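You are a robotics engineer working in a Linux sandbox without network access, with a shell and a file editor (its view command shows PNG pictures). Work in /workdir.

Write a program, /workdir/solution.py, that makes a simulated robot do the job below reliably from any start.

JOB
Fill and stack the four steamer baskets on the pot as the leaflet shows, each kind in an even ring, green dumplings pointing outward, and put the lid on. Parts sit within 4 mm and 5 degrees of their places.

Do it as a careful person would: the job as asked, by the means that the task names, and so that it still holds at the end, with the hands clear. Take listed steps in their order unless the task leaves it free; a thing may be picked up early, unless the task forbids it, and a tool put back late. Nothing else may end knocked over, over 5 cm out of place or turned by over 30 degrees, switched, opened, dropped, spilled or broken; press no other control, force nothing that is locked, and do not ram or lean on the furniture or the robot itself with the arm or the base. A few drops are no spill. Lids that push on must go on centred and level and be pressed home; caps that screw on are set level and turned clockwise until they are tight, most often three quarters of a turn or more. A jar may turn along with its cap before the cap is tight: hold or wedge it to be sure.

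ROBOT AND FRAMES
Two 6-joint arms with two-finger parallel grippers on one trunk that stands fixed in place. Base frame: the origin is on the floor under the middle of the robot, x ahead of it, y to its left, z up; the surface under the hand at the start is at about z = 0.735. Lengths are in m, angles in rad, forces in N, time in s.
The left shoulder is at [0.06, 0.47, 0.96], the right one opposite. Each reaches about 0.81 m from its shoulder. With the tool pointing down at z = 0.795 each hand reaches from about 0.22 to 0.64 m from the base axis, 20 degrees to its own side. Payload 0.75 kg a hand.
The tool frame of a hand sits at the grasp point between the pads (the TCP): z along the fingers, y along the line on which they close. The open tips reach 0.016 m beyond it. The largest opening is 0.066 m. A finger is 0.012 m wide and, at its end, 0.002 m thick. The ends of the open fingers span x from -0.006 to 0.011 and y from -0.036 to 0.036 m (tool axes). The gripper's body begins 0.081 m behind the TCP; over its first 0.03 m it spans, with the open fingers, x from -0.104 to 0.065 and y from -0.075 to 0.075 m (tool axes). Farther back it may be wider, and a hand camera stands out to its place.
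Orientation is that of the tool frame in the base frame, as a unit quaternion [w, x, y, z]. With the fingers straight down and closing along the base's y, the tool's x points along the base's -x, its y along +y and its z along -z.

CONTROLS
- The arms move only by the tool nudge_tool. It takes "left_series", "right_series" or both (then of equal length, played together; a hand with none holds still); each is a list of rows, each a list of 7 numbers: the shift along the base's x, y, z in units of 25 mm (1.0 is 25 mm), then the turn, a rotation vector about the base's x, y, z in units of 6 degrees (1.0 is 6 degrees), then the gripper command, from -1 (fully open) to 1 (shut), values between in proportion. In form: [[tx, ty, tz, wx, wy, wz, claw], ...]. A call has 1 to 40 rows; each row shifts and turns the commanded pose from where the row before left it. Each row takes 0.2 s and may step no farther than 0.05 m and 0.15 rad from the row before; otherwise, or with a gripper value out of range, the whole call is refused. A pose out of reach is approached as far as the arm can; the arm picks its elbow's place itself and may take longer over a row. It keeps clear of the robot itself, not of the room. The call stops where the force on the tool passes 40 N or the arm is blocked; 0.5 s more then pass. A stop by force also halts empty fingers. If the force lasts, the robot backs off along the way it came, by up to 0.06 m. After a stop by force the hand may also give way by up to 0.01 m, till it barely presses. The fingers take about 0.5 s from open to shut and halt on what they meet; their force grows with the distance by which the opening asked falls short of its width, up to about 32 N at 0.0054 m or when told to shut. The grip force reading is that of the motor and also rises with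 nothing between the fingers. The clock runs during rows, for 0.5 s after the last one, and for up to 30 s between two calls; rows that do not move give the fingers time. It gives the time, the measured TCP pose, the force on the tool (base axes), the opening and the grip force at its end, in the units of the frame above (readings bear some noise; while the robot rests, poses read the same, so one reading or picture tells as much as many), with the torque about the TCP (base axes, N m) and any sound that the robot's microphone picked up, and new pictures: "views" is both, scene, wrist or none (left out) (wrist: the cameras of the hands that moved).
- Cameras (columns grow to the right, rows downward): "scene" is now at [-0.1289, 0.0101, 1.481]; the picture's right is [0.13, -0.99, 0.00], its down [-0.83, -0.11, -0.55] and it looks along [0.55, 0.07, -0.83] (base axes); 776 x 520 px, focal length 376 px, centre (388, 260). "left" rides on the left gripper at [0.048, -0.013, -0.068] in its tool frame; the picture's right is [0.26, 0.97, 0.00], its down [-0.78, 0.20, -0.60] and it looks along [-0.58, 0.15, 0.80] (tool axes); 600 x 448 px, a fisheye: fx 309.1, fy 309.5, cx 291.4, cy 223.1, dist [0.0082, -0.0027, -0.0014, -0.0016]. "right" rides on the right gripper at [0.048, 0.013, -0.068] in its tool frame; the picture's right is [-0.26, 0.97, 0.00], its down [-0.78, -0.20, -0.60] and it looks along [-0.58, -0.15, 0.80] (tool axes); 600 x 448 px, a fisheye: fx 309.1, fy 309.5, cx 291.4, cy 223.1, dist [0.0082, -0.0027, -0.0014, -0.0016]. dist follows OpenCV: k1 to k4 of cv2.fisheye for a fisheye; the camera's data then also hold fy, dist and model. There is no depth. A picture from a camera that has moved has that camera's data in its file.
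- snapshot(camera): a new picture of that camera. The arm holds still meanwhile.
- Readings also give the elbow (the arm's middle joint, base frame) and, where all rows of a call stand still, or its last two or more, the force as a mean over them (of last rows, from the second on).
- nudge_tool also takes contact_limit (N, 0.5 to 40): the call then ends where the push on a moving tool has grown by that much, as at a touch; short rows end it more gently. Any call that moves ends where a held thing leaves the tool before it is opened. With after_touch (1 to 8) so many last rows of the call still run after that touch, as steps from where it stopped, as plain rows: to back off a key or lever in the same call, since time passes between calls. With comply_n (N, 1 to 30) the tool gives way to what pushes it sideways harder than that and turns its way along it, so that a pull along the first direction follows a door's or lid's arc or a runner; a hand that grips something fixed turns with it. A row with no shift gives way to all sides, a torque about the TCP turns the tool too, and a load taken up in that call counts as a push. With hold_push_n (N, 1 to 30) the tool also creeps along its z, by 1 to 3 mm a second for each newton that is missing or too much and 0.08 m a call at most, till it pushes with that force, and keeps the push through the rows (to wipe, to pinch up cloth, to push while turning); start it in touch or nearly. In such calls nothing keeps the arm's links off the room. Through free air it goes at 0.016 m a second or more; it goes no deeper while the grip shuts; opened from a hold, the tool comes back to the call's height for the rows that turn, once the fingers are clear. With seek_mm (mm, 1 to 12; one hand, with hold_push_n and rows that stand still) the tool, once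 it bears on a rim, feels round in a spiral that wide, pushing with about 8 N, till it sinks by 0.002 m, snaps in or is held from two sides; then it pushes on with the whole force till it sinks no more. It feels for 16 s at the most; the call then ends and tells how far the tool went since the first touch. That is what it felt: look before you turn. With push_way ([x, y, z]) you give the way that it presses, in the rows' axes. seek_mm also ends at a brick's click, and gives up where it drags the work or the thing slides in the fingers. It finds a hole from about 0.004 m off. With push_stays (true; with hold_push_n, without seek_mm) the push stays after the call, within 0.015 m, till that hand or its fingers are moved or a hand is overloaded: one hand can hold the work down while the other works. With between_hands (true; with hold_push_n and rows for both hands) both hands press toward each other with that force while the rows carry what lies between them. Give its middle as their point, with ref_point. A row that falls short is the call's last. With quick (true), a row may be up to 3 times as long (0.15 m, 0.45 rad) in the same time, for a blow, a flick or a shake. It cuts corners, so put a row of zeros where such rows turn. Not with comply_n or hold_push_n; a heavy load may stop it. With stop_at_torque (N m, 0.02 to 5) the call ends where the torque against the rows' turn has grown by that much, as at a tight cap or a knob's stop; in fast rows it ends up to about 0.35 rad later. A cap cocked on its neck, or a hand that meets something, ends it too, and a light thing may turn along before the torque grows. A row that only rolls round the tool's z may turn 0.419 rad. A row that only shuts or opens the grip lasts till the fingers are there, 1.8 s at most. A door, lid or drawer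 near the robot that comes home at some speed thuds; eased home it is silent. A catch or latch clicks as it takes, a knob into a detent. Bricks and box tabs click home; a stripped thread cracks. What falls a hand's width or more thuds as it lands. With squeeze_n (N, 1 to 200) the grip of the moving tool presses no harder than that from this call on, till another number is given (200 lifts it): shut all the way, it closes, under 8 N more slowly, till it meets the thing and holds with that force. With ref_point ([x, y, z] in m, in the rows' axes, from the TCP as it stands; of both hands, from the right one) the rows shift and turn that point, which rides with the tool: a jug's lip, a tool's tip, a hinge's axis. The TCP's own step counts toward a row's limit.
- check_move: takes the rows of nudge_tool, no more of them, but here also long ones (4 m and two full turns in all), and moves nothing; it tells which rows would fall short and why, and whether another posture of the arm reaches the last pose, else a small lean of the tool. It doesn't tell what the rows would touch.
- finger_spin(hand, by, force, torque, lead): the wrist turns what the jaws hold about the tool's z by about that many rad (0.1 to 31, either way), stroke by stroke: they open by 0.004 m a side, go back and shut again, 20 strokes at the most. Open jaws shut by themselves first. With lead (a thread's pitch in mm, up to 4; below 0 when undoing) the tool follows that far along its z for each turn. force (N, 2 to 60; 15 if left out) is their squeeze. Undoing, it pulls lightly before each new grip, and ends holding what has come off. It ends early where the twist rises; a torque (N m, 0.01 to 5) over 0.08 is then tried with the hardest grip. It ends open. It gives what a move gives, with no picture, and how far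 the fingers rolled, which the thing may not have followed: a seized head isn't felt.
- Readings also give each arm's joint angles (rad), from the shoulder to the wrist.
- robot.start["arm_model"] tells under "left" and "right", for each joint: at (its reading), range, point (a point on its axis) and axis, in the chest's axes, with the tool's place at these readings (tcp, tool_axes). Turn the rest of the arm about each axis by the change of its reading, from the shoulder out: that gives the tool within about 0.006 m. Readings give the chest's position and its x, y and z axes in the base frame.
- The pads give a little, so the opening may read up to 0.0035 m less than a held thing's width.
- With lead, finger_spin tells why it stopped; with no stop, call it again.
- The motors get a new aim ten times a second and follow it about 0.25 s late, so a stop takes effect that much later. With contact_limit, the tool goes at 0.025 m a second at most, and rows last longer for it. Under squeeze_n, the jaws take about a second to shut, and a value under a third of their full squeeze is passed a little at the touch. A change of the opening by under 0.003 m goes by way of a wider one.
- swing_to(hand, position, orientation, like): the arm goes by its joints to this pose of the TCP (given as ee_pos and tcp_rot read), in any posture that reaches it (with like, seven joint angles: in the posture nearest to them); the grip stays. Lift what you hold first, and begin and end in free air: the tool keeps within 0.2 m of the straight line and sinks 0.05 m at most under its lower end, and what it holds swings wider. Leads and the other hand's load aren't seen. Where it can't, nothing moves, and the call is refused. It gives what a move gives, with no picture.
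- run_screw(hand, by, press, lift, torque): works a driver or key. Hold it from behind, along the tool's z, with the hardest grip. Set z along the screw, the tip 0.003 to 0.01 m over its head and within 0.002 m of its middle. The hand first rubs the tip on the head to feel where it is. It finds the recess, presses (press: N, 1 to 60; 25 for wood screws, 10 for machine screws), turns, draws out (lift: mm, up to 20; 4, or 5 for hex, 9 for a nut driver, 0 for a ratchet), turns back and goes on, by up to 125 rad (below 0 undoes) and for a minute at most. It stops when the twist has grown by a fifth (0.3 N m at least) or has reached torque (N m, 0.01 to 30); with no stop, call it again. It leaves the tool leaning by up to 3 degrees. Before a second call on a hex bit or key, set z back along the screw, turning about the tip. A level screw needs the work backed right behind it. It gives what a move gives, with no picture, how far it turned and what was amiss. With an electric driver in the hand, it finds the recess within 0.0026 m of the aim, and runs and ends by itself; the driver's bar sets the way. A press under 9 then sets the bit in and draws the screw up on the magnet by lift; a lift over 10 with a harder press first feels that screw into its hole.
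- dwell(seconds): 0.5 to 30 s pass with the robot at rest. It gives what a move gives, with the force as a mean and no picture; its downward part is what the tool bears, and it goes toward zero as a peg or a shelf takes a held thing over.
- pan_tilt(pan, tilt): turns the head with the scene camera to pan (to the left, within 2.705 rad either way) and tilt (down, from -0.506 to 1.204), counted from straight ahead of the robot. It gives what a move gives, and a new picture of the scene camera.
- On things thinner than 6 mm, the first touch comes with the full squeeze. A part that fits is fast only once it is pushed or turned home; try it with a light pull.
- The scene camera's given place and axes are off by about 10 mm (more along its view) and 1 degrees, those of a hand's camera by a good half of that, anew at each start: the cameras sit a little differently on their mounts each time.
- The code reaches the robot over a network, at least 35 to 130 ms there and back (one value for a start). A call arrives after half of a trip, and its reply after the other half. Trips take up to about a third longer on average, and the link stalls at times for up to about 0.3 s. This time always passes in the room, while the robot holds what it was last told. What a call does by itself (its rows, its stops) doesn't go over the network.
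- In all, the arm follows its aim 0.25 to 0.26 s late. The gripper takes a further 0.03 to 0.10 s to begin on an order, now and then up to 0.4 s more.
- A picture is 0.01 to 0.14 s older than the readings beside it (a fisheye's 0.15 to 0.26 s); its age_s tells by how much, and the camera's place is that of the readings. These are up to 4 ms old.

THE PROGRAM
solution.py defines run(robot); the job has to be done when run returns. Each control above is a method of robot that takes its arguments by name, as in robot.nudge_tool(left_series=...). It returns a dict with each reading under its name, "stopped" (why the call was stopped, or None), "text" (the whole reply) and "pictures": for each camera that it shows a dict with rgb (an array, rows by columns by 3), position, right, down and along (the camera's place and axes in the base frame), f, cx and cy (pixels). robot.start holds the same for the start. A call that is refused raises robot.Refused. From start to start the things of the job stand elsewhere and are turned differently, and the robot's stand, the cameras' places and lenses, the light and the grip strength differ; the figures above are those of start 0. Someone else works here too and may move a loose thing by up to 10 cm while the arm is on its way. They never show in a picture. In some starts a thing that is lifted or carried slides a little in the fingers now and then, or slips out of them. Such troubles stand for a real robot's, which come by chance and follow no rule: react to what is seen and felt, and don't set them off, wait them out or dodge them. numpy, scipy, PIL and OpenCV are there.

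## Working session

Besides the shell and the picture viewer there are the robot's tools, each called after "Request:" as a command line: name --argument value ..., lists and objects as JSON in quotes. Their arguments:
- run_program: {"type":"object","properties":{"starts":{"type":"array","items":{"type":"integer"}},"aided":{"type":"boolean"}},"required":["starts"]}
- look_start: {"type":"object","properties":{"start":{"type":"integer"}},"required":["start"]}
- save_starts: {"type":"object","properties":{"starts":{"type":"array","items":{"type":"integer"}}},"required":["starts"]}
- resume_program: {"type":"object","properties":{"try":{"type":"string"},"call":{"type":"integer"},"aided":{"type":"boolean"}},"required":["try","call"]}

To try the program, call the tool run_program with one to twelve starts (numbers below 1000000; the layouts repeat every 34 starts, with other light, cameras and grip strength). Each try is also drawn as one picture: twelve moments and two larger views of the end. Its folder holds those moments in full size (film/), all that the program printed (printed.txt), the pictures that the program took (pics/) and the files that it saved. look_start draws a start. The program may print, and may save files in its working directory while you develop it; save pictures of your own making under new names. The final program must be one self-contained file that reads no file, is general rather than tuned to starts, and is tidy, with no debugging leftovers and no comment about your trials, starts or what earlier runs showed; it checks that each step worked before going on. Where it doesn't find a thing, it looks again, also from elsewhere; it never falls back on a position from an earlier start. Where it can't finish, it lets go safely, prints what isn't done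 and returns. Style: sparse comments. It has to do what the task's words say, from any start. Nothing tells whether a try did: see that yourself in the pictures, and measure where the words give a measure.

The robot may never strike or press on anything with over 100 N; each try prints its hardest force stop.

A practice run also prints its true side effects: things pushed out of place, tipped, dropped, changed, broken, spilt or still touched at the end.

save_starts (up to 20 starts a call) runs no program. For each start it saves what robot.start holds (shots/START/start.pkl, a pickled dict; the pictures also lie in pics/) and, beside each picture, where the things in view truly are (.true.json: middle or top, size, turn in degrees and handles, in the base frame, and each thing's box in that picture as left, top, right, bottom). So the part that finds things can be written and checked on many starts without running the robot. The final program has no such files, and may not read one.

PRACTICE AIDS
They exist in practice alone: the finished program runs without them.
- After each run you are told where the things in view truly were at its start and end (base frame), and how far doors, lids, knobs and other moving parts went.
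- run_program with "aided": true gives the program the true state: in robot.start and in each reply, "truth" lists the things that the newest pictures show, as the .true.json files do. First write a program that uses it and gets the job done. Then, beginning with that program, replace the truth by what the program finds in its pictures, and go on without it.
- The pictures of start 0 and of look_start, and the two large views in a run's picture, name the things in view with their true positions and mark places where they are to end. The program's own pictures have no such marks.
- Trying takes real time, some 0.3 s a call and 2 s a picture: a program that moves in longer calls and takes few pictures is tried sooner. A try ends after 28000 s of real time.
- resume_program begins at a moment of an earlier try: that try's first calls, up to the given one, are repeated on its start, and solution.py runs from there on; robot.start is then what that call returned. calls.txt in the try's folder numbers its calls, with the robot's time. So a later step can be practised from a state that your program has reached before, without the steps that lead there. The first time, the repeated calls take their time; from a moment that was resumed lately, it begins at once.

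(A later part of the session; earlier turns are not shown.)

View /workdir/runs/045_start24/film.png

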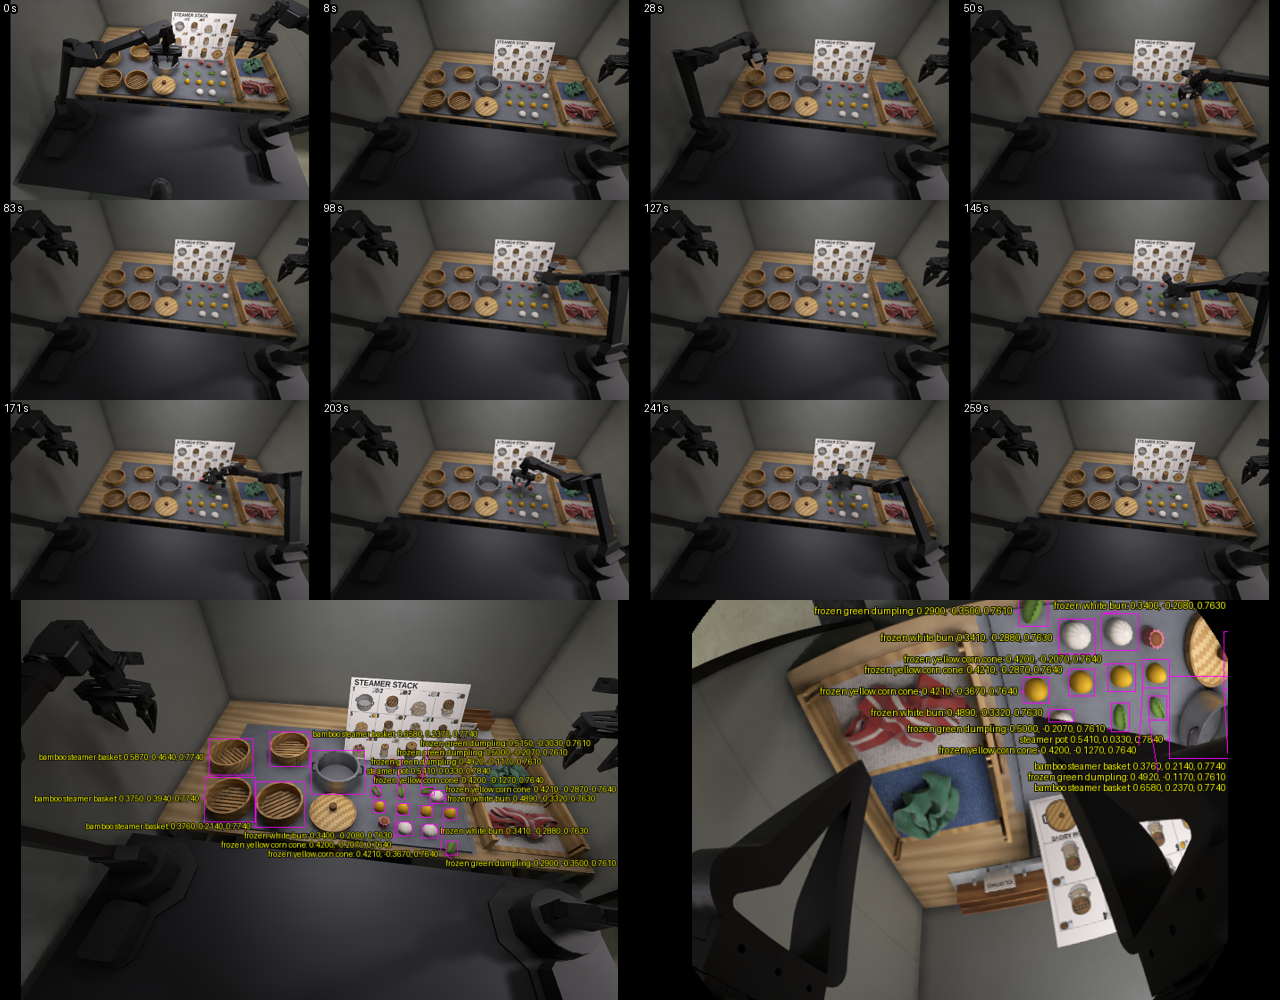

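```bash
cd /workdir; ls; wc -l src/*; cat src/e_room.py
```

```text
__pycache__
an1.py
an2.py
an3.py
an4.py
an5.py
an6.py
an7.py
an8.py
an9.py
base0.py
build.py
dev.py
dv.py
eng.py
f2.py
fake.py
fing.py
geo.py
kin.py
m1.py
pics
r1.py
runs
s1.py
s2.py
s3.py
s4.py
s5.py
sh1.py
sh2.py
sh3.py
sheet.py
shots
solution.py
src
src_bak_0945
src_bak_1510
start0
t1.py
t2.py
tmp
tr.py
v1.py
v2.py
walk.py
walk2.py
walk3.py
walk4.py
    70 src/a_geom.py
   535 src/b_vision.py
   295 src/c_arm.py
    73 src/d_calibrate.py
   127 src/e_room.py
   888 src/f_job.py
   145 src/t_debug.py
    21 src/t_survey.py
  2154 total
# ---------------------------------------------------------------- keeping clear

def block(xs, ys, zs):
    return np.array([(x, y, z) for x in xs for y in ys for z in zs]) / 1000


HAND_BODY = np.vstack([block((-28, 0, 28), range(-78, 79, 26), (-78, -110, -140)),
                       block((-107, -80, -54), (-30, 0, 30), (-78, -110, -140)),
                       block((45, 68), (-33, -11, 11, 33), (-58, -81, -110, -140))])
LEAFLET_LEAN, LEAFLET_TOP, BOX_TOP = 0.5, 1.02, 0.81
WALLS = (-0.335, 1.055)  # the table's ends, counted from the right edge of the mat


def hand_points(width):
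    depth = np.linspace(0, 0.09, 10)
    return np.vstack([HAND_BODY] + [
        np.c_[x, side * (width / 2 + y), 0.018 - depth] for side in (-1, 1)
        for x in (-0.0023 - 0.34 * np.minimum(depth, 0.072), 0.0075 + 0.21 * depth)
        for y in (0.09 * depth, 0.0011 + 0.42 * np.minimum(depth, 0.058))])


def tubes(thing):
    """Upright tubes round a thing, as x, y, inner radius, outer radius and top."""
    along = thing.R[:, 0]
    parts = {
        "basket": [(0, 0.072, 0.08, 0.08 * np.sin(thing.tilt))],
        "pot": [(0, 0.072, 0.082, 0), (0.076, -1, 0.027, -0.012), (-0.076, -1, 0.027, -0.012)],
        "lid": [(0, -1, 0.08, 0.006), (0, -1, 0.05, 0.014), (0, -1, 0.015, KNOB_TOP)],
        "bun": [(0, -1, 0.023, 0.022), (0, -1, 0.017, 0.033)],
        "cone": [(0, -1, 0.0195, 0.018), (0, -1, 0.015, 0.034)],
        "dumpling": [(shift, -1, 0.0135, 0.027) for shift in (-0.012, 0, 0.012)],
        "purse": [(0, -1, 0.0175, 0.031)],
    }[thing.kind]
    if thing.fallen:
        body = thing.body()
        middle = (body.max(0) + body.min(0)) / 2
        return [(*middle[:2], -1, 0.9 * np.hypot(*(body - middle)[:, :2].T).max(), body[:, 2].max())]
    return [(*(thing.p + shift * along)[:2], inner, outer, thing.p[2] + top) for shift, inner, outer, top in parts]


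def outside(*gaps):
    """Signed distance from a body that is bounded by surfaces at these signed distances."""
    return np.linalg.norm(np.maximum(gaps, 0), axis=0) + np.minimum(np.max(gaps, 0), 0)


class Room:
    """What stands on the table, and the ways round it."""

    def __init__(self):
        self.things = []
        self.field = None
        self.attempt = 0  # later attempts at a step choose more freely, so as not to fail in the same way

    def of_kind(self, *kinds):
        return [thing for thing in self.things if thing.kind in kinds]

    def distances(self, points, skip=()):
        x, y, z = points.T
        gaps = [z - MAT + 0.008]
        if self.field:
            leaflet = (self.field.back - x) * np.cos(LEAFLET_LEAN) + (z - MAT) * np.sin(LEAFLET_LEAN)
            gaps += [outside(leaflet, y - self.field.left, z - LEAFLET_TOP),
                     outside(y - self.field.right + 0.008, z - BOX_TOP),
                     y - self.field.right - WALLS[0], self.field.right + WALLS[1] - y]
        shapes = [tube for thing in self.things if thing not in skip for tube in tubes(thing)]
        if shapes:
            cx, cy, inner, outer, top = np.array(shapes).T[:, :, None]
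            radius = np.hypot(x - cx, y - cy)
            gaps += list(outside(np.maximum(radius - outer, inner - radius), z - top))
        return np.min(gaps, 0)

    def gap(self, arm, q, points, skip, p=None):
        """How far the points of the tool and the forearm stay from everything."""
        here, R, _, pivots = arm.hand(q)
        shift = 0 if p is None else p - here
        links = np.vstack([np.linspace(pivots[2], pivots[4], 8), np.linspace(pivots[4], here - 0.14 * R[:, 2], 3)])
        gaps = self.distances(np.vstack([links, here + points @ R.T]) + shift, skip)
        return min(gaps[:len(links)].min() - 0.04, gaps[len(links):].min())

    def choose(self, arm, options, points, skip=()):
        """Of options (cost, poses), the poses of the cheapest one that is in reach and clear, or None."""
        best, least = None, np.inf
        whims = 0.15 * self.attempt * np.random.default_rng(self.attempt).random(len(options))
        options = [(cost + whim, poses) for whim, (cost, poses) in zip(whims, options)]
        for cost, poses in sorted(options, key=lambda option: option[0]):
            if cost >= least:
                break
            aims = [arm.joints(*pose) for pose in poses]
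            if any(q is None for q in aims):
                continue
            gap = min(self.gap(arm, q, points, skip) for q in aims)
            strain = 2 * max(abs(aims[-1][5]) - 2.8, 0) + 3 * max(0.35 - aims[-1][4], 0) + \
                max(6 * max(0.58 - q[2], 0) + 40 * max(q[1] - 1.16, 0) for q in aims)
            cost += 150 * max(0.01 - gap, 0) + 0.04 * abs(aims[0][5] - arm.q[5]) + strain
            if gap > 0.0005 and cost < least:
                best, least = poses, cost
        return best

    def route(self, arm, p, R):
        """Poses that lead to this one, straight or over what is in the way."""
        points = hand_points(max(arm.width, arm.opening))
        if arm.held:
            body = arm.held.body()[::3]
            points = np.vstack([points, body, body + (0.006 if arm.held.kind in FOOD else 0.016) * UP])  # it may slide
        goal = arm.joints(p, R)
        if goal is None:
            raise Mishap(f"a place is out of the {arm.side} arm's reach")
        wanted = min(0.018, self.gap(arm, arm.q, points, ()), self.gap(arm, goal, points, ())) - 0.002
        routes = [[(p, R)]] + [[arm.pulled_in(at_height(arm.p, z), arm.R), arm.pulled_in(at_height(p, z), R), (p, R)]
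                               for z in np.arange(max(arm.p[2], p[2]), 1.2, 0.02)]
        best, widest = None, min(0.003, wanted)
        for poses in routes:
            stations = [(arm.p, arm.q)] + [(pose[0], arm.joints(*pose)) for pose in poses]
            if any(q is None for _, q in stations):
                continue
            gap = min(self.gap(arm, qa + (qb - qa) * share, points, (), a + (b - a) * share)
                      for (a, qa), (b, qb) in zip(stations, stations[1:])
                      for share in np.linspace(0, 1, int(np.linalg.norm(b - a) / 0.015 + np.abs(qb - qa).max() / 0.2) + 2))
            if gap >= wanted:
                return poses
            if gap > widest:
                best, widest = poses, gap
        if best is None:
            raise Mishap(f"the {arm.side} arm has no clear way")
        return best
```

```bash
cd /workdir; cat src/f_job.py
```

```text
# ---------------------------------------------------------------- the job

PARK = {"left": np.array([0.33, 0.51, 1.1]), "right": np.array([0.33, -0.48, 1.1])}
HEAD_POSES = [(0.12, 0.92), (0.3, 0.85), (-0.1, 0.98)]
GRIP = np.array([0.002, 0, 0.010])  # the point between the pads that holds, in the tool frame
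WALL_OPENING, WALL_RADIUS, WALL_SHIFT = 0.028, 0.076, -0.0025
SQUEEZE = 10  # N
GRIP_WIDTHS = {"bun": (0.028, 0.049), "cone": (0.0366, 0.03875), "dumpling": (0.018, 0.054), "purse": (0.025, 0.042),
               "basket": (0.003, 0.012), "lid": (0.018, 0.034), "pot": (0.001, 0.014)}
YAWS = np.arange(24) * np.pi / 12


def gripping(point, R):
    return point - R @ GRIP, R


def raised(pose, height):
    return pose[0] + height * UP, pose[1]


def over_mat(pose):
    return pose[0][2] + (HAND_BODY @ pose[1][2]).min() > MAT + 0.003


def turn_by_slats(view, thing):
    if thing.kind == "basket":
        yaw, clearness = slat_angle(view, thing)
        if clearness > 0.7:
            thing.R = thing.R @ level(wrap(yaw - thing.yaw, np.pi))


def fills(piece, slot):
    askew = abs(wrap(piece.yaw - slot.yaw, np.pi)) * (piece.kind == "dumpling")
    return apart(piece.p, slot.p) < 0.0025 and askew < 0.055 and not piece.fallen


class Job:
    def __init__(self, robot):
        self.robot = robot
        self.left, self.right, self.head = Arm(robot, "left"), Arm(robot, "right"), Head(robot)
        self.room = Room()
        self.pot = self.lid = None
        self.baskets = []  # not yet on the pot
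        self.stack = []  # the pot and what is on it
        self.filling = []  # the pieces in the top basket
        self.standing = []  # places of loose pieces that are known to be upright
        self.phantoms = []  # pieces that a close look didn't bear out
        self.cone_height = {self.left: 0.0095, self.right: 0.0095}  # of the grip over a cone's foot

    @property
    def troubles(self):
        return Mishap, self.robot.Refused, ValueError, IndexError

    # ------------------------------------------------------------ moving

    def go(self, arm, p, R, **options):
        arm.move(*self.room.route(arm, p, R), **options)

    def park(self, arm):
        if np.linalg.norm(arm.p - PARK[arm.side]) > 0.02:
            self.go(arm, PARK[arm.side], facing(0))

    def descend(self, arm, above, pose):
        """Goes down from above to the pose, and makes sure that nothing held the hand up."""
        arm.move(*self.room.route(arm, *above), pose, pace=0.02, exact=True)
        if np.linalg.norm(arm.p - pose[0]) > 0.005:
            raise Mishap(f"something is in the {arm.side} hand's way")

    def take(self, arm, thing):
        narrowest, widest = GRIP_WIDTHS[thing.kind]
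        if thing.kind == "cone":
            caught = arm.pinch(widest, narrowest)
            self.cone_height[arm] -= 0.001 * (not caught)
        else:
            arm.set_fingers(0, squeeze_n=SQUEEZE if thing.kind in FOOD else 200)
            caught = narrowest < arm.width < widest
        if not caught:
            arm.set_fingers(min(max(arm.width + 0.01, widest), OPEN))
            raise Mishap(f"the {arm.side} hand missed the {thing.kind}")
        arm.held = thing.seen_from(arm.p, arm.R)
        if thing.kind != "pot":
            arm.held.p[1] = np.sign(arm.held.p[1]) * WALL_RADIUS * (thing.kind == "basket")
        arm.load, arm.grip, arm.slipped = thing, arm.width, False
        self.room.things.remove(thing)

    def let_go(self, arm, opening):
        thing, placed = arm.load, arm.held.moved(arm.p, arm.R)
        thing.p, thing.R = placed.p, placed.R
        arm.held = None
        arm.set_fingers(min(opening, OPEN))
        self.room.things.append(thing)

    def recover(self):
        """Empties the hands and draws them up."""
        for arm in (self.left, self.right):
            arm.rest()
            if arm.held and not arm.holds():
                arm.load.p = at_height(arm.held.moved(arm.p, arm.R).p, MAT + HEIGHT.get(arm.load.kind, 0))
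                arm.load.R, arm.held = np.eye(3), None
                self.room.things.append(arm.load)
            if arm.held and arm.held.kind == "pot":
                self.let_go(arm, WALL_OPENING)
            if arm.p[2] < PARK[arm.side][2] - 0.03:
                arm.move(arm.pulled_in(arm.p + 0.05 * UP, arm.R), pace=0.02)
        for arm in (self.right, self.left):
            if arm.held and arm.held.kind in FOOD:
                self.put_down(arm)
            elif arm.held:
                self.put_vessel(arm.load.p, YAWS)
            self.park(arm)

    def persist(self, step, *arguments, tries=7):
        for attempt in range(tries):
            self.room.attempt = attempt
            try:
                if attempt:
                    self.recover()
                return step(*arguments)
            except self.troubles as mishap:
                print(f"{step.__name__}: {mishap}")
                last = mishap
        raise GiveUp(str(last))

    # ------------------------------------------------------------ looking

    def survey(self):
        """Finds the things and calibrates the arms and cameras on them."""
        for arm in (self.left, self.right):
            arm.move((PARK[arm.side], facing(0)))
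        for pan, tilt in HEAD_POSES:
            self.robot.pan_tilt(pan=pan, tilt=tilt)
            overview = self.head.shoot()
            view = self.head.view(overview)
            pots = [pot for pot in find_vessels([view], "pot") if handle_angle(view, pot)[1] > 0.4]
            lids = find_vessels([view], "lid")
            if pots and lids and len(find_vessels([view], "basket")) >= 3:
                break
        else:
            raise Mishap("the pot, the lid and the baskets aren't all in sight")
        cells = find_field(view, lids[0], pots[0]).cells & (GRID[..., 1] < pots[0].p[1])

        def landmarks(view):
            return find_vessels([view], "basket")[:4] + find_vessels([view], "lid")[:1] + \
                [piece for kind in ("cone", "dumpling", "purse") for piece in find_food(view, kind, cells)]

        marks, shots = landmarks(view), [overview]
        for arm, kinds, heights in ((self.left, ["basket"], (0.95, 1.04)), (self.right, FOOD, (0.89, 0.96))):
            middle = np.mean([mark.p for mark in marks if mark.kind in kinds], 0)
            heading = arm.heading(middle)
            middle = arm.shoulder + min(apart(middle, arm.shoulder), 0.43) * way(heading)
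            poses = [(at_height(middle - 0.075 * way(heading + roll), heights[k % 2]), facing(heading + roll))
                     for k, roll in enumerate((2.3, 1.15, 0, -1.15, -2.3))]
            towards = arm.heading(lids[0].p)
            poses.append(arm.pulled_in(at_height(lids[0].p - 0.04 * way(towards), 0.9), facing(towards)))
            own = []
            for pose in poses:
                arm.move(pose)
                own.append(arm.shoot())
            arm.eye, arm.eye_axes, quality = locate_eye([shot.picture for shot in own], arm.eye, arm.eye_axes, arm.width)
            arm.move((PARK[arm.side], facing(0)))
            if quality < 0.6:
                raise Mishap(f"the {arm.side} camera doesn't show the fingers")
            shots += own
        if min(calibrate(shots, marks, landmarks).values()) < 8:
            raise Mishap("the cameras don't agree")
        for arm in (self.left, self.right):
            arm.rest()
        view = self.head.view(overview)
        views = [view] + [self.left.view(shot) for shot in shots if shot.source is self.left]
        self.baskets = find_vessels(views, "basket")[:4]
        if len(self.baskets) < 4:
            raise Mishap("not all baskets are in sight")
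        self.pot, self.lid = (refine([view], thing, thing.resting()).thing for thing in
                              (min(find_vessels([view], old.kind) or [old], key=lambda new: apart(new.p, old.p))
                               for old in (pots[0], lids[0])))
        self.pot.R = level(handle_angle(view, self.pot)[0])
        for basket in self.baskets:
            fitted = refine(views, basket, basket.resting(0.01, 0.1)).thing
            yaw = max((slat_angle(view, fitted) for view in views), key=lambda found: found[1])[0]
            yaw = max((yaw, yaw + np.pi), key=lambda yaw: lacing(views, fitted, yaw))
            basket.p, basket.R = fitted.p, fitted.R @ level(yaw - fitted.yaw)
        self.stack = [self.pot]
        self.room.field = find_field(view, self.lid, self.pot)
        self.room.things = [self.pot, self.lid] + self.baskets
        self.standing = [piece.p for piece in self.note_food([view])]

    def note_food(self, views):
        """Replaces what is known of the loose food by what the views show."""
        cells = self.room.field.cells
        vessels = self.room.of_kind(*CIRCLES)
        for vessel in vessels:
            cells = cells & ~cells_near(vessel.p, 0.085)
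            for view in views:
                view.hide(vessel.body()[::3])
        found = []
        for view in views:
            ground = disc_colour(view, np.array([self.room.field.front + 0.15, self.room.field.right + 0.2, MAT]), 0, 0.13)
            found += [piece for kind in FOOD for piece in find_food(view, kind, cells, MAT, ground, len(views) > 1)
                      if all(apart(piece.p, other.p) > 0.03 for other in found)]
        for piece in found:
            piece.p = refine([views[0]], replace(piece, p=at_height(piece.p, MAT)), piece.resting()).thing.p
        self.room.things = vessels + self.filling + found
        return found

    def loose_pieces(self, kind):
        self.park(self.right)
        field = self.room.field

        def shown(*views):
            return [piece for piece in self.note_food([*views, self.head.view()]) if piece.kind == kind and
                    all(apart(piece.p, other.p) > 0.01 for other in self.phantoms if other.kind == kind)]

        pieces = shown()
        for arm, x, y in ((self.right, 0.1, field.right + 0.15), (self.right, 0.1, field.right + 0.35),
                          (self.left, 0.08, self.pot.p[1] - 0.15), (self.left, 0.08, self.pot.p[1] + 0.2)):
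            if pieces:
                break
            self.go(arm, *arm.pulled_in(np.array([field.front + x, y, 0.97]), facing(0)))
            view = arm.view()
            self.park(arm)
            pieces = shown(view)
        if not pieces:
            self.phantoms = []
            raise Mishap(f"no {kind} is in sight")
        return pieces

    def spot(self, view, thing):
        """Corrects a thing's place by the view, even if it was moved; False if it doesn't show."""
        tight = thing.resting(0.0007) if thing.kind in FOOD else thing.resting(0.003, 0.03)
        if thing.fallen:
            fit = refine([view], thing, tight * [1, 1, 1, 0, 0, 0.1], (12, 8, 5, 3, 2))
            thing.p = fit.thing.p
            return fit.quality > 0.4
        fit = refine([view], thing, tight)
        if fit.quality < 0.8:
            fit = max(fit, search(view, thing, 0.025, tight), key=lambda fit: fit.quality * fit.good)
        if fit.quality < (0.8 if thing.kind in CIRCLES else 0.55):
            loose = refine([view], fit.thing, thing.resting(0.008, 0.12))
            fit = loose if loose.quality > fit.quality + 0.1 else fit
        near = thing.kind in FOOD or apart(fit.thing.p, thing.p) < 0.012
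        if not fit.good or not (near or looks_right(view, fit.thing)):
            found = find_food(view, thing.kind, cells_near(thing.p, 0.14), thing.p[2]) if thing.kind in FOOD else \
                find_vessels([view], thing.kind, thing.p[2], 0.7) + find_vessels([view], thing.kind, None, 0.7)
            others = [other for other in self.room.of_kind(thing.kind) if other is not thing]
            found = [new for new in found if all(np.linalg.norm(new.p - other.p) > 0.025 for other in others)]
            if not found:
                return False
            fit = refine([view], min(found, key=lambda new: np.linalg.norm(new.p - thing.p)), tight)
        if thing in self.stack:
            for other in self.filling + self.stack[:-1]:
                other.p = other.p + at_height(fit.thing.p - thing.p, 0)
        keep = (thing.yaw - fit.thing.yaw) * thing.round
        thing.p, thing.R = fit.thing.p, fit.thing.R @ level(keep)
        return True

    def look_down_on(self, vessel, yaws=YAWS, shift=-0.02):
        """A view of the vessel from above by the left hand, by which its place is corrected."""
        arm = self.left
        for height in (0.09, 0.09, 0.16, 0.09):
            options = []
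            for yaw in yaws:
                p = vessel.p + shift * way(yaw) + height * UP
                pose = arm.pulled_in(p, facing(yaw))
                short = p - pose[0]
                options.append((30 * np.linalg.norm(short) - 25 * short @ way(yaw), [pose]))
            plan = self.room.choose(arm, options, hand_points(OPEN))
            if plan is None:
                continue
            arm.opening = OPEN
            self.go(arm, *plan[0])
            view, before = arm.view(), vessel.p
            if not self.spot(view, vessel):
                self.park(arm)
                self.spot(self.head.view(), vessel)
            elif np.linalg.norm(vessel.p - before) < 0.025:
                if not self.filling:
                    turn_by_slats(view, vessel)
                return view
        raise Mishap(f"the {vessel.kind} isn't in sight")

    def examine(self, piece):
        """Looks at a loose piece from three sides to tell whether it stands, or how it lies."""
        arm = min((self.left, self.right), key=lambda arm: apart(piece.p, arm.shoulder) + 0.04 * (arm is self.left))
        self.make_way(arm)
        arm.opening, views = OPEN, []
        for _ in range(3):
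            options = []
            for yaw in YAWS:
                repeat = max((way(yaw) @ unit(at_height(piece.p - view.eye, 0)) for view in views), default=0)
                for height in (0.085, 0.115, 0.15):
                    p = at_height(piece.p - 0.85 * height * way(yaw), MAT + height)
                    pose = arm.pulled_in(p, facing(yaw))
                    short = p - pose[0]
                    options.append((repeat + 10 * height + 20 * np.linalg.norm(short) - 12 * short @ way(yaw), [pose]))
            plan = self.room.choose(arm, options, hand_points(OPEN))
            if plan is None:
                raise Mishap(f"the {arm.side} hand can't get near the {piece.kind}")
            self.go(arm, *plan[0])
            views.append(arm.view())
        supports = [MAT, TABLE] if piece.p[0] < self.room.field.front + 0.02 else [MAT]
        fit = max((posture(views, piece, z) for z in supports), key=lambda fit: fit.quality)
        piece.fallen = 0
        if fit.good:
            piece.p, piece.R, piece.fallen = fit.thing.p, fit.thing.R, fit.thing.fallen

    def check_hold(self, arm, view):
        """Corrects where the held thing sits in the fingers; False if it doesn't show clearly."""
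< truncated lines 308-587 >
...no room for the {kind} in the basket")
            return poses

        self.go(arm, *plan(self.empty_slots(kind))[0])
        view = arm.view()
        if not self.check_hold(arm, view):
            self.check_load(arm)
        view.hide(arm.held.moved(arm.p, arm.R).body()[::5])
        fit = refine([view], basket, basket.resting(0.002, 0.01))
        if fit.quality < 0.4 or apart(fit.thing.p, basket.p) > 0.006:
            raise Mishap("the basket isn't where it was")
        basket.p = (basket.p + fit.thing.p) / 2
        above, pose = plan(self.empty_slots(kind))
        self.descend(arm, above, pose)
        self.let_go(arm, arm.width + 0.009)
        self.filling.append(arm.load)
        arm.move(above, pace=0.02)

    def add_piece(self, kind):
        """Puts one more piece in its place; True if the ring is complete."""
        self.inspect(kind)
        if not self.empty_slots(kind):
            return True
        strays = sorted(self.strays(kind), key=lambda piece: -piece.fallen)
        stray = next((piece for piece in strays if self.grasp_plan(self.left, piece, bool(piece.fallen))), None)
        if strays:
            stray = stray or strays[0]
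            self.pick(self.left, stray, bool(stray.fallen))
        else:
            self.fetch(kind)
        if self.left.held and self.left.held.fallen:
            self.put_down(self.left)
        elif self.left.held:
            self.place(kind)
        return False

    def fill(self, kind):
        if not any(self.persist(self.add_piece, kind) for _ in range(FOOD[kind].count + 16)):
            raise GiveUp(f"the {kind}s don't sit in their places")

    # ------------------------------------------------------------ vessels

    def seat(self, vessel, host):
        """Where a basket or the lid is to sit; the host is another vessel or that place itself."""
        return host.p + (HEIGHT[vessel.kind] - FOOT) * UP if isinstance(host, Thing) else host

    def vessel_plan(self, vessel, seat, yaws):
        """A grasp that also allows putting the vessel on the seat: the poses above it and at it, and the opening."""
        if vessel.kind == "lid":
            grasps = [gripping((KNOB_TOP - 0.009) * UP, facing(yaw, lean)) for yaw in YAWS for lean in (0, 0.2, 0.4)]
        else:
            grasps = [gripping(WALL_RADIUS * way(angle) + WALL_SHIFT * way(yaw) - 0.02 * UP, facing(yaw))
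                      for angle in YAWS for yaw in (angle + np.pi / 2, angle - np.pi / 2)]
        spare = 0.008 * way(self.left.heading(seat)) + 0.03 * UP
        options = []
        for p, R in grasps:
            pose = vessel.p + vessel.R @ p, vessel.R @ R
            above = pose[0] + 0.05 * vessel.R[:, 2], pose[1]
            unseen = vessel.kind == "basket" and p @ R[:, 1] > 0
            for yaw in yaws:
                end = seat + level(yaw) @ p, level(yaw) @ R
                reach = max(apart(each[0], self.left.shoulder) for each in (pose, end))
                options.append((3 * reach + 0.7 * unseen + 3 * np.hypot(*R[:2, 2]), [above, pose, (end[0] + spare, end[1]), end]))
        opening = 0.046 if vessel.kind == "lid" else WALL_OPENING
        skip = [thing for thing in self.room.things if apart(thing.p, vessel.p) < 0.03]
        plan = self.room.choose(self.left, options, hand_points(opening), skip)
        return plan and (plan[0], plan[1], opening)

    def pick_vessel(self, vessel, seat, yaws):
        arm = self.left
        self.look_down_on(vessel)
        for _ in range(3):
            plan = self.vessel_plan(vessel, seat, yaws)
            if plan is None:
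                break
            arm.opening = plan[2]
            self.go(arm, *plan[0])
            before = replace(vessel)
            fit = refine([arm.view()], vessel, vessel.resting(0.002, 0.01), (12, 8, 5, 3, 2))
            if fit.quality < 0.6 or apart(fit.thing.p, vessel.p) > 0.008:
                self.look_down_on(vessel)
                continue
            vessel.p = fit.thing.p
            above, pose = ((p + vessel.p - before.p, R) for p, R in plan[:2])
            self.descend(arm, above, pose)
            self.take(arm, vessel)
            firm = arm.held.p[2]
            arm.move(raised(pose, 0.012), arm.pulled_in(*raised(pose, 0.04)), pace=0.012)
            self.check_hold(arm, arm.view())
            if arm.held.p[2] > firm + 0.008:
                raise Mishap(f"the {vessel.kind} has slid in the fingers")
            return self.check_load(arm)
        raise Mishap(f"the left hand can't get at the {vessel.kind}")

    def put_vessel(self, host, yaws):
        arm = self.left
        vessel = arm.load

        def plan():
            options = []
            for yaw in yaws:
                R = level(yaw) @ arm.held.R.T
                pose = self.seat(vessel, host) - R @ arm.held.p, R
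                swing = np.linalg.norm(rotvec(R @ arm.R.T))
                options.append((apart(pose[0], arm.shoulder) + 0.03 * swing, [raised(pose, 0.022), pose]))
            best = self.room.choose(arm, options, hand_points(arm.width + 0.016))
            if best is None:
                raise Mishap(f"there is no way to put the {vessel.kind} down")
            return best

        self.go(arm, *arm.pulled_in(*raised(plan()[0], 0.018)))
        self.check_hold(arm, arm.view())
        if isinstance(host, Thing):
            self.check_host(host)
        above, pose = plan()
        arm.move(*self.room.route(arm, *above), raised(pose, FOOT + 0.002), pace=0.015, exact=True)
        arm.move(raised(pose, -0.001), pace=0.004)
        if arm.p[2] > pose[0][2] + FOOT + 0.005:
            raise Mishap(f"something is in the {vessel.kind}'s way")
        self.let_go(arm, arm.width + 0.016)
        arm.move(arm.pulled_in(pose[0] + 0.045 * UP, pose[1]), pace=0.02)

    def check_host(self, host):
        """Makes sure that the vessel under the held one is still there."""
        arm, view = self.left, self.head.view()
        view.hide(arm.held.moved(arm.p, arm.R).body()[::3])
        view.hide(arm.p + hand_points(arm.width) @ arm.R.T)
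        fit = refine([view], host, host.resting(), (3, 2, 2))
        if fit.seen > 0.15 and (fit.quality < 0.3 or apart(fit.thing.p, host.p) > 0.009):
            raise Mishap(f"the {host.kind} isn't where it was")
        if fit.seen > 0.15 and fit.quality > 0.7 and apart(fit.thing.p, host.p) > 0.004:
            host.p = at_height(fit.thing.p, host.p[2])

    def move_vessel(self, vessel, host, yaw=None):
        """Puts a basket or the lid on the host; on the stack it has to go home."""
        nested = isinstance(host, Thing)
        if nested and apart(vessel.p, host.p) > 0.1:
            self.look_down_on(host)
        self.pick_vessel(vessel, self.seat(vessel, host), YAWS[::3] if yaw is None else [yaw])
        self.put_vessel(host, YAWS if yaw is None else [yaw])
        self.look_down_on(vessel)
        if nested:
            height, tilt = (0.003, 0.025) if host in self.stack else (0.009, 0.12)
            if abs(vessel.p[2] - self.seat(vessel, host)[2]) > height or vessel.tilt > tilt:
                raise Mishap(f"the {vessel.kind} doesn't sit in the {host.kind}")
            host.p = at_height(vessel.p, host.p[2])
        if yaw is not None and abs(wrap(vessel.yaw - yaw)) > 0.045:
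            raise Mishap(f"the {vessel.kind} sits askew")

    def drag_pot(self, goal):
        """Draws the pot, which is too heavy to lift, over the mat to where the left arm can work above it."""
        arm, pot = self.left, self.pot
        if not arm.held:
            self.look_down_on(pot)
            if apart(pot.p, goal) < 0.012:
                return True
            options = []
            for angle in YAWS:
                for sense in (-1, 1):
                    for lean in (0, 0.06, 0.12, 0.18):
                        R = turn(lean * way(angle + np.pi / 2)) @ facing(angle + sense * np.pi / 2)
                        pose = gripping(pot.p + 0.076 * way(angle) - 0.014 * UP, R)
                        if abs(np.sin(angle - pot.yaw)) > 0.55:
                            cost = 5 * lean - way(angle) @ unit(goal - pot.p)
                            options.append((cost, [(pose[0] - 0.04 * R[:, 2], R), pose, (pose[0] + goal - pot.p, R)]))
            plan = self.room.choose(arm, options, hand_points(WALL_OPENING), [pot])
            if plan is None:
                raise Mishap("the left hand can't get at the pot")
            arm.opening = WALL_OPENING
            self.go(arm, *plan[0])
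            self.descend(arm, *plan[:2])
            self.take(arm, pot)
        start = arm.held.moved(arm.p, arm.R)
        outline = np.vstack([0.076 * compass(24) - 0.06 * UP, 0.082 * compass(24) - 0.012 * UP] +
                            [np.array([(0.098, 0.022, -0.022), (0.098, -0.022, -0.022)]) * [end, 1, 1] for end in (-1, 1)])
        outline = outline @ start.R.T

        def cost(via):
            path = np.vstack([np.linspace(start.p, via, 12)[2:], np.linspace(via, goal, 12)])
            gaps = self.room.distances((path[:, None] + outline).reshape(-1, 3)).reshape(len(path), -1).min(1)
            return apart(start.p, via) + apart(via, goal) + 20 * np.maximum(0.015 - gaps, 0).mean()

        ticks = np.linspace(-0.5, 0.5, 11) * apart(start.p, goal)
        via = min(((start.p + goal) / 2 + (x, y, 0) for x in ticks for y in ticks), key=cost)
        p, R = arm.p, arm.R
        arm.move(*((at_height(p + point - start.p, p[2]), R) for point in (via, goal)), pace=0.012)
        self.let_go(arm, WALL_OPENING)
        pot.p, pot.R = at_height(pot.p, MAT + HEIGHT["pot"]), level(pot.yaw)
        arm.move((arm.p - 0.05 * R[:, 2], R), pace=0.02)
        return False

    def make_room(self):
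        """Clears a spot near the left arm and the mat between the arms, and brings the pot to that spot."""
        first = min(self.baskets, key=lambda basket: apart(basket.p, self.lid.p))
        spot = at_height(first.p, self.pot.p[2])
        hosts = [basket for basket in self.baskets if basket is not first and basket.tilt < 0.04]
        for vessel, order in ((first, self.pot.p), (self.lid, self.left.shoulder)):
            hosts.sort(key=lambda host: apart(host.p, order))
            host = next((host for host in hosts if self.vessel_plan(vessel, self.seat(vessel, host), YAWS[::3])), None)
            if host is None:
                raise GiveUp(f"there is no place to set the {vessel.kind} aside")
            self.persist(self.move_vessel, vessel, host)
            hosts.remove(host)

        def cost(p):
            ends = [p + end * 0.02 * self.pot.R[:, 0] for end in (-1, 1)]
            gap = min(apart(end, basket.p) for end in ends for basket in self.baskets) - 0.162
            return apart(p, spot) + 5 * max(0.022 - gap, 0) + 5 * max(apart(p, self.left.shoulder) - 0.435, 0)

        ticks = np.arange(-0.06, 0.061, 0.005)
        goal = min((spot + (x, y, 0) for x in ticks for y in ticks), key=cost)
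        for _ in range(4):
            if self.persist(self.drag_pot, goal):
                break
        if apart(self.pot.p, self.left.shoulder) > 0.46:
            raise GiveUp("the pot doesn't come within reach")
        self.persist(self.find_handles)
        with suppress(GiveUp):
            self.persist(self.gather, tries=2)

    def find_handles(self):
        """The baskets and the rings are set square to the pot's handles."""
        yaws = self.pot.yaw + np.r_[-0.3, 0, 0.3, np.pi - 0.3, np.pi, np.pi + 0.3]
        yaw, clearness = handle_angle(self.look_down_on(self.pot, yaws, 0.07), self.pot)
        if clearness < 0.35:
            self.park(self.left)
            yaw, clearness = handle_angle(self.head.view(), self.pot)
        if clearness > 0.35:
            self.pot.R = level(yaw)
        self.pot.R = level(wrap(self.pot.yaw + np.pi / 2, np.pi) - np.pi / 2)

    def lid_spot(self):
        """A spot on the mat from where the left arm gets the lid even when the stack is high."""
        arm, pot, field = self.left, self.pot, self.room.field

        def cost(p):
            gap = min(apart(p, thing.p) - 0.16 - 0.03 * (thing is pot) for thing in self.baskets + [pot])
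            behind = 0.45 - abs(arm.heading(p) - arm.heading(pot.p))
            faults = 0.02 - gap, field.front + 0.05 - p[0], p[1] - field.right - 0.86, apart(p, arm.shoulder) - 0.56
            return apart(p, arm.shoulder) + 2 * max(behind, 0) + 20 * np.maximum(faults, 0).sum()

        ticks = np.arange(-0.2, 0.3, 0.01)
        spots = sorted((at_height(pot.p + (x, y, 0), MAT + HEIGHT["lid"]) for x in ticks for y in ticks), key=cost)
        return next((spot for spot in spots[:60:4] if self.vessel_plan(self.lid, spot, YAWS[::3])), spots[0])

    def add_basket(self):
        def covered(basket):
            return any(apart(other.p, basket.p) < 0.1 and other.p[2] > basket.p[2] + 0.008
                       for other in self.baskets + [self.lid])

        if all(covered(basket) for basket in self.baskets):
            self.persist(self.move_vessel, self.lid, self.lid_spot())
        basket = min((basket for basket in self.baskets if not covered(basket)),
                     key=lambda basket: self.left.heading(basket.p))
        self.persist(self.move_vessel, basket, self.stack[-1], self.pot.yaw)
        self.baskets.remove(basket)
        self.cover(basket)

    def cover(self, vessel):
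        self.room.things = [thing for thing in self.room.things if thing not in self.filling]
        self.filling = []
        self.stack.append(vessel)

    def put_lid_on(self):
        self.persist(self.move_vessel, self.lid, self.stack[-1])
        self.cover(self.lid)

    def steps(self):
        yield "finding the things", lambda: self.persist(self.survey, tries=3)
        yield "bringing the pot within reach", self.make_room
        for kind in FOOD:
            yield f"the basket for the {kind}s", self.add_basket
            yield f"the {kind}s", lambda kind=kind: self.fill(kind)
        yield "the lid", self.put_lid_on

    def withdraw(self):
        """Leaves the hands empty and clear, whatever has happened."""
        for _ in range(3):
            with suppress(*self.troubles):
                return self.recover()
        for arm in (self.left, self.right):
            if arm.held:
                with suppress(*self.troubles):
                    arm.play([(0, 0, -0.4, 0, 0, 0)] * 40, contact_limit=10)
                with suppress(*self.troubles):
                    self.let_go(arm, arm.width + 0.016)
            with suppress(*self.troubles):
                arm.play([(0, 0, 0.8, 0, 0, 0)] * 5)


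def run(robot):
    job = Job(robot)
    steps = list(job.steps())
    for done, (_, step) in enumerate(steps):
        try:
            step()
        except Exception as reason:
            print(f"Stopped ({reason}). Not done: " + ", ".join(name for name, _ in steps[done:]))
            break
    else:
        print("All four baskets are filled and stacked, and the lid is on.")
    job.withdraw()
```

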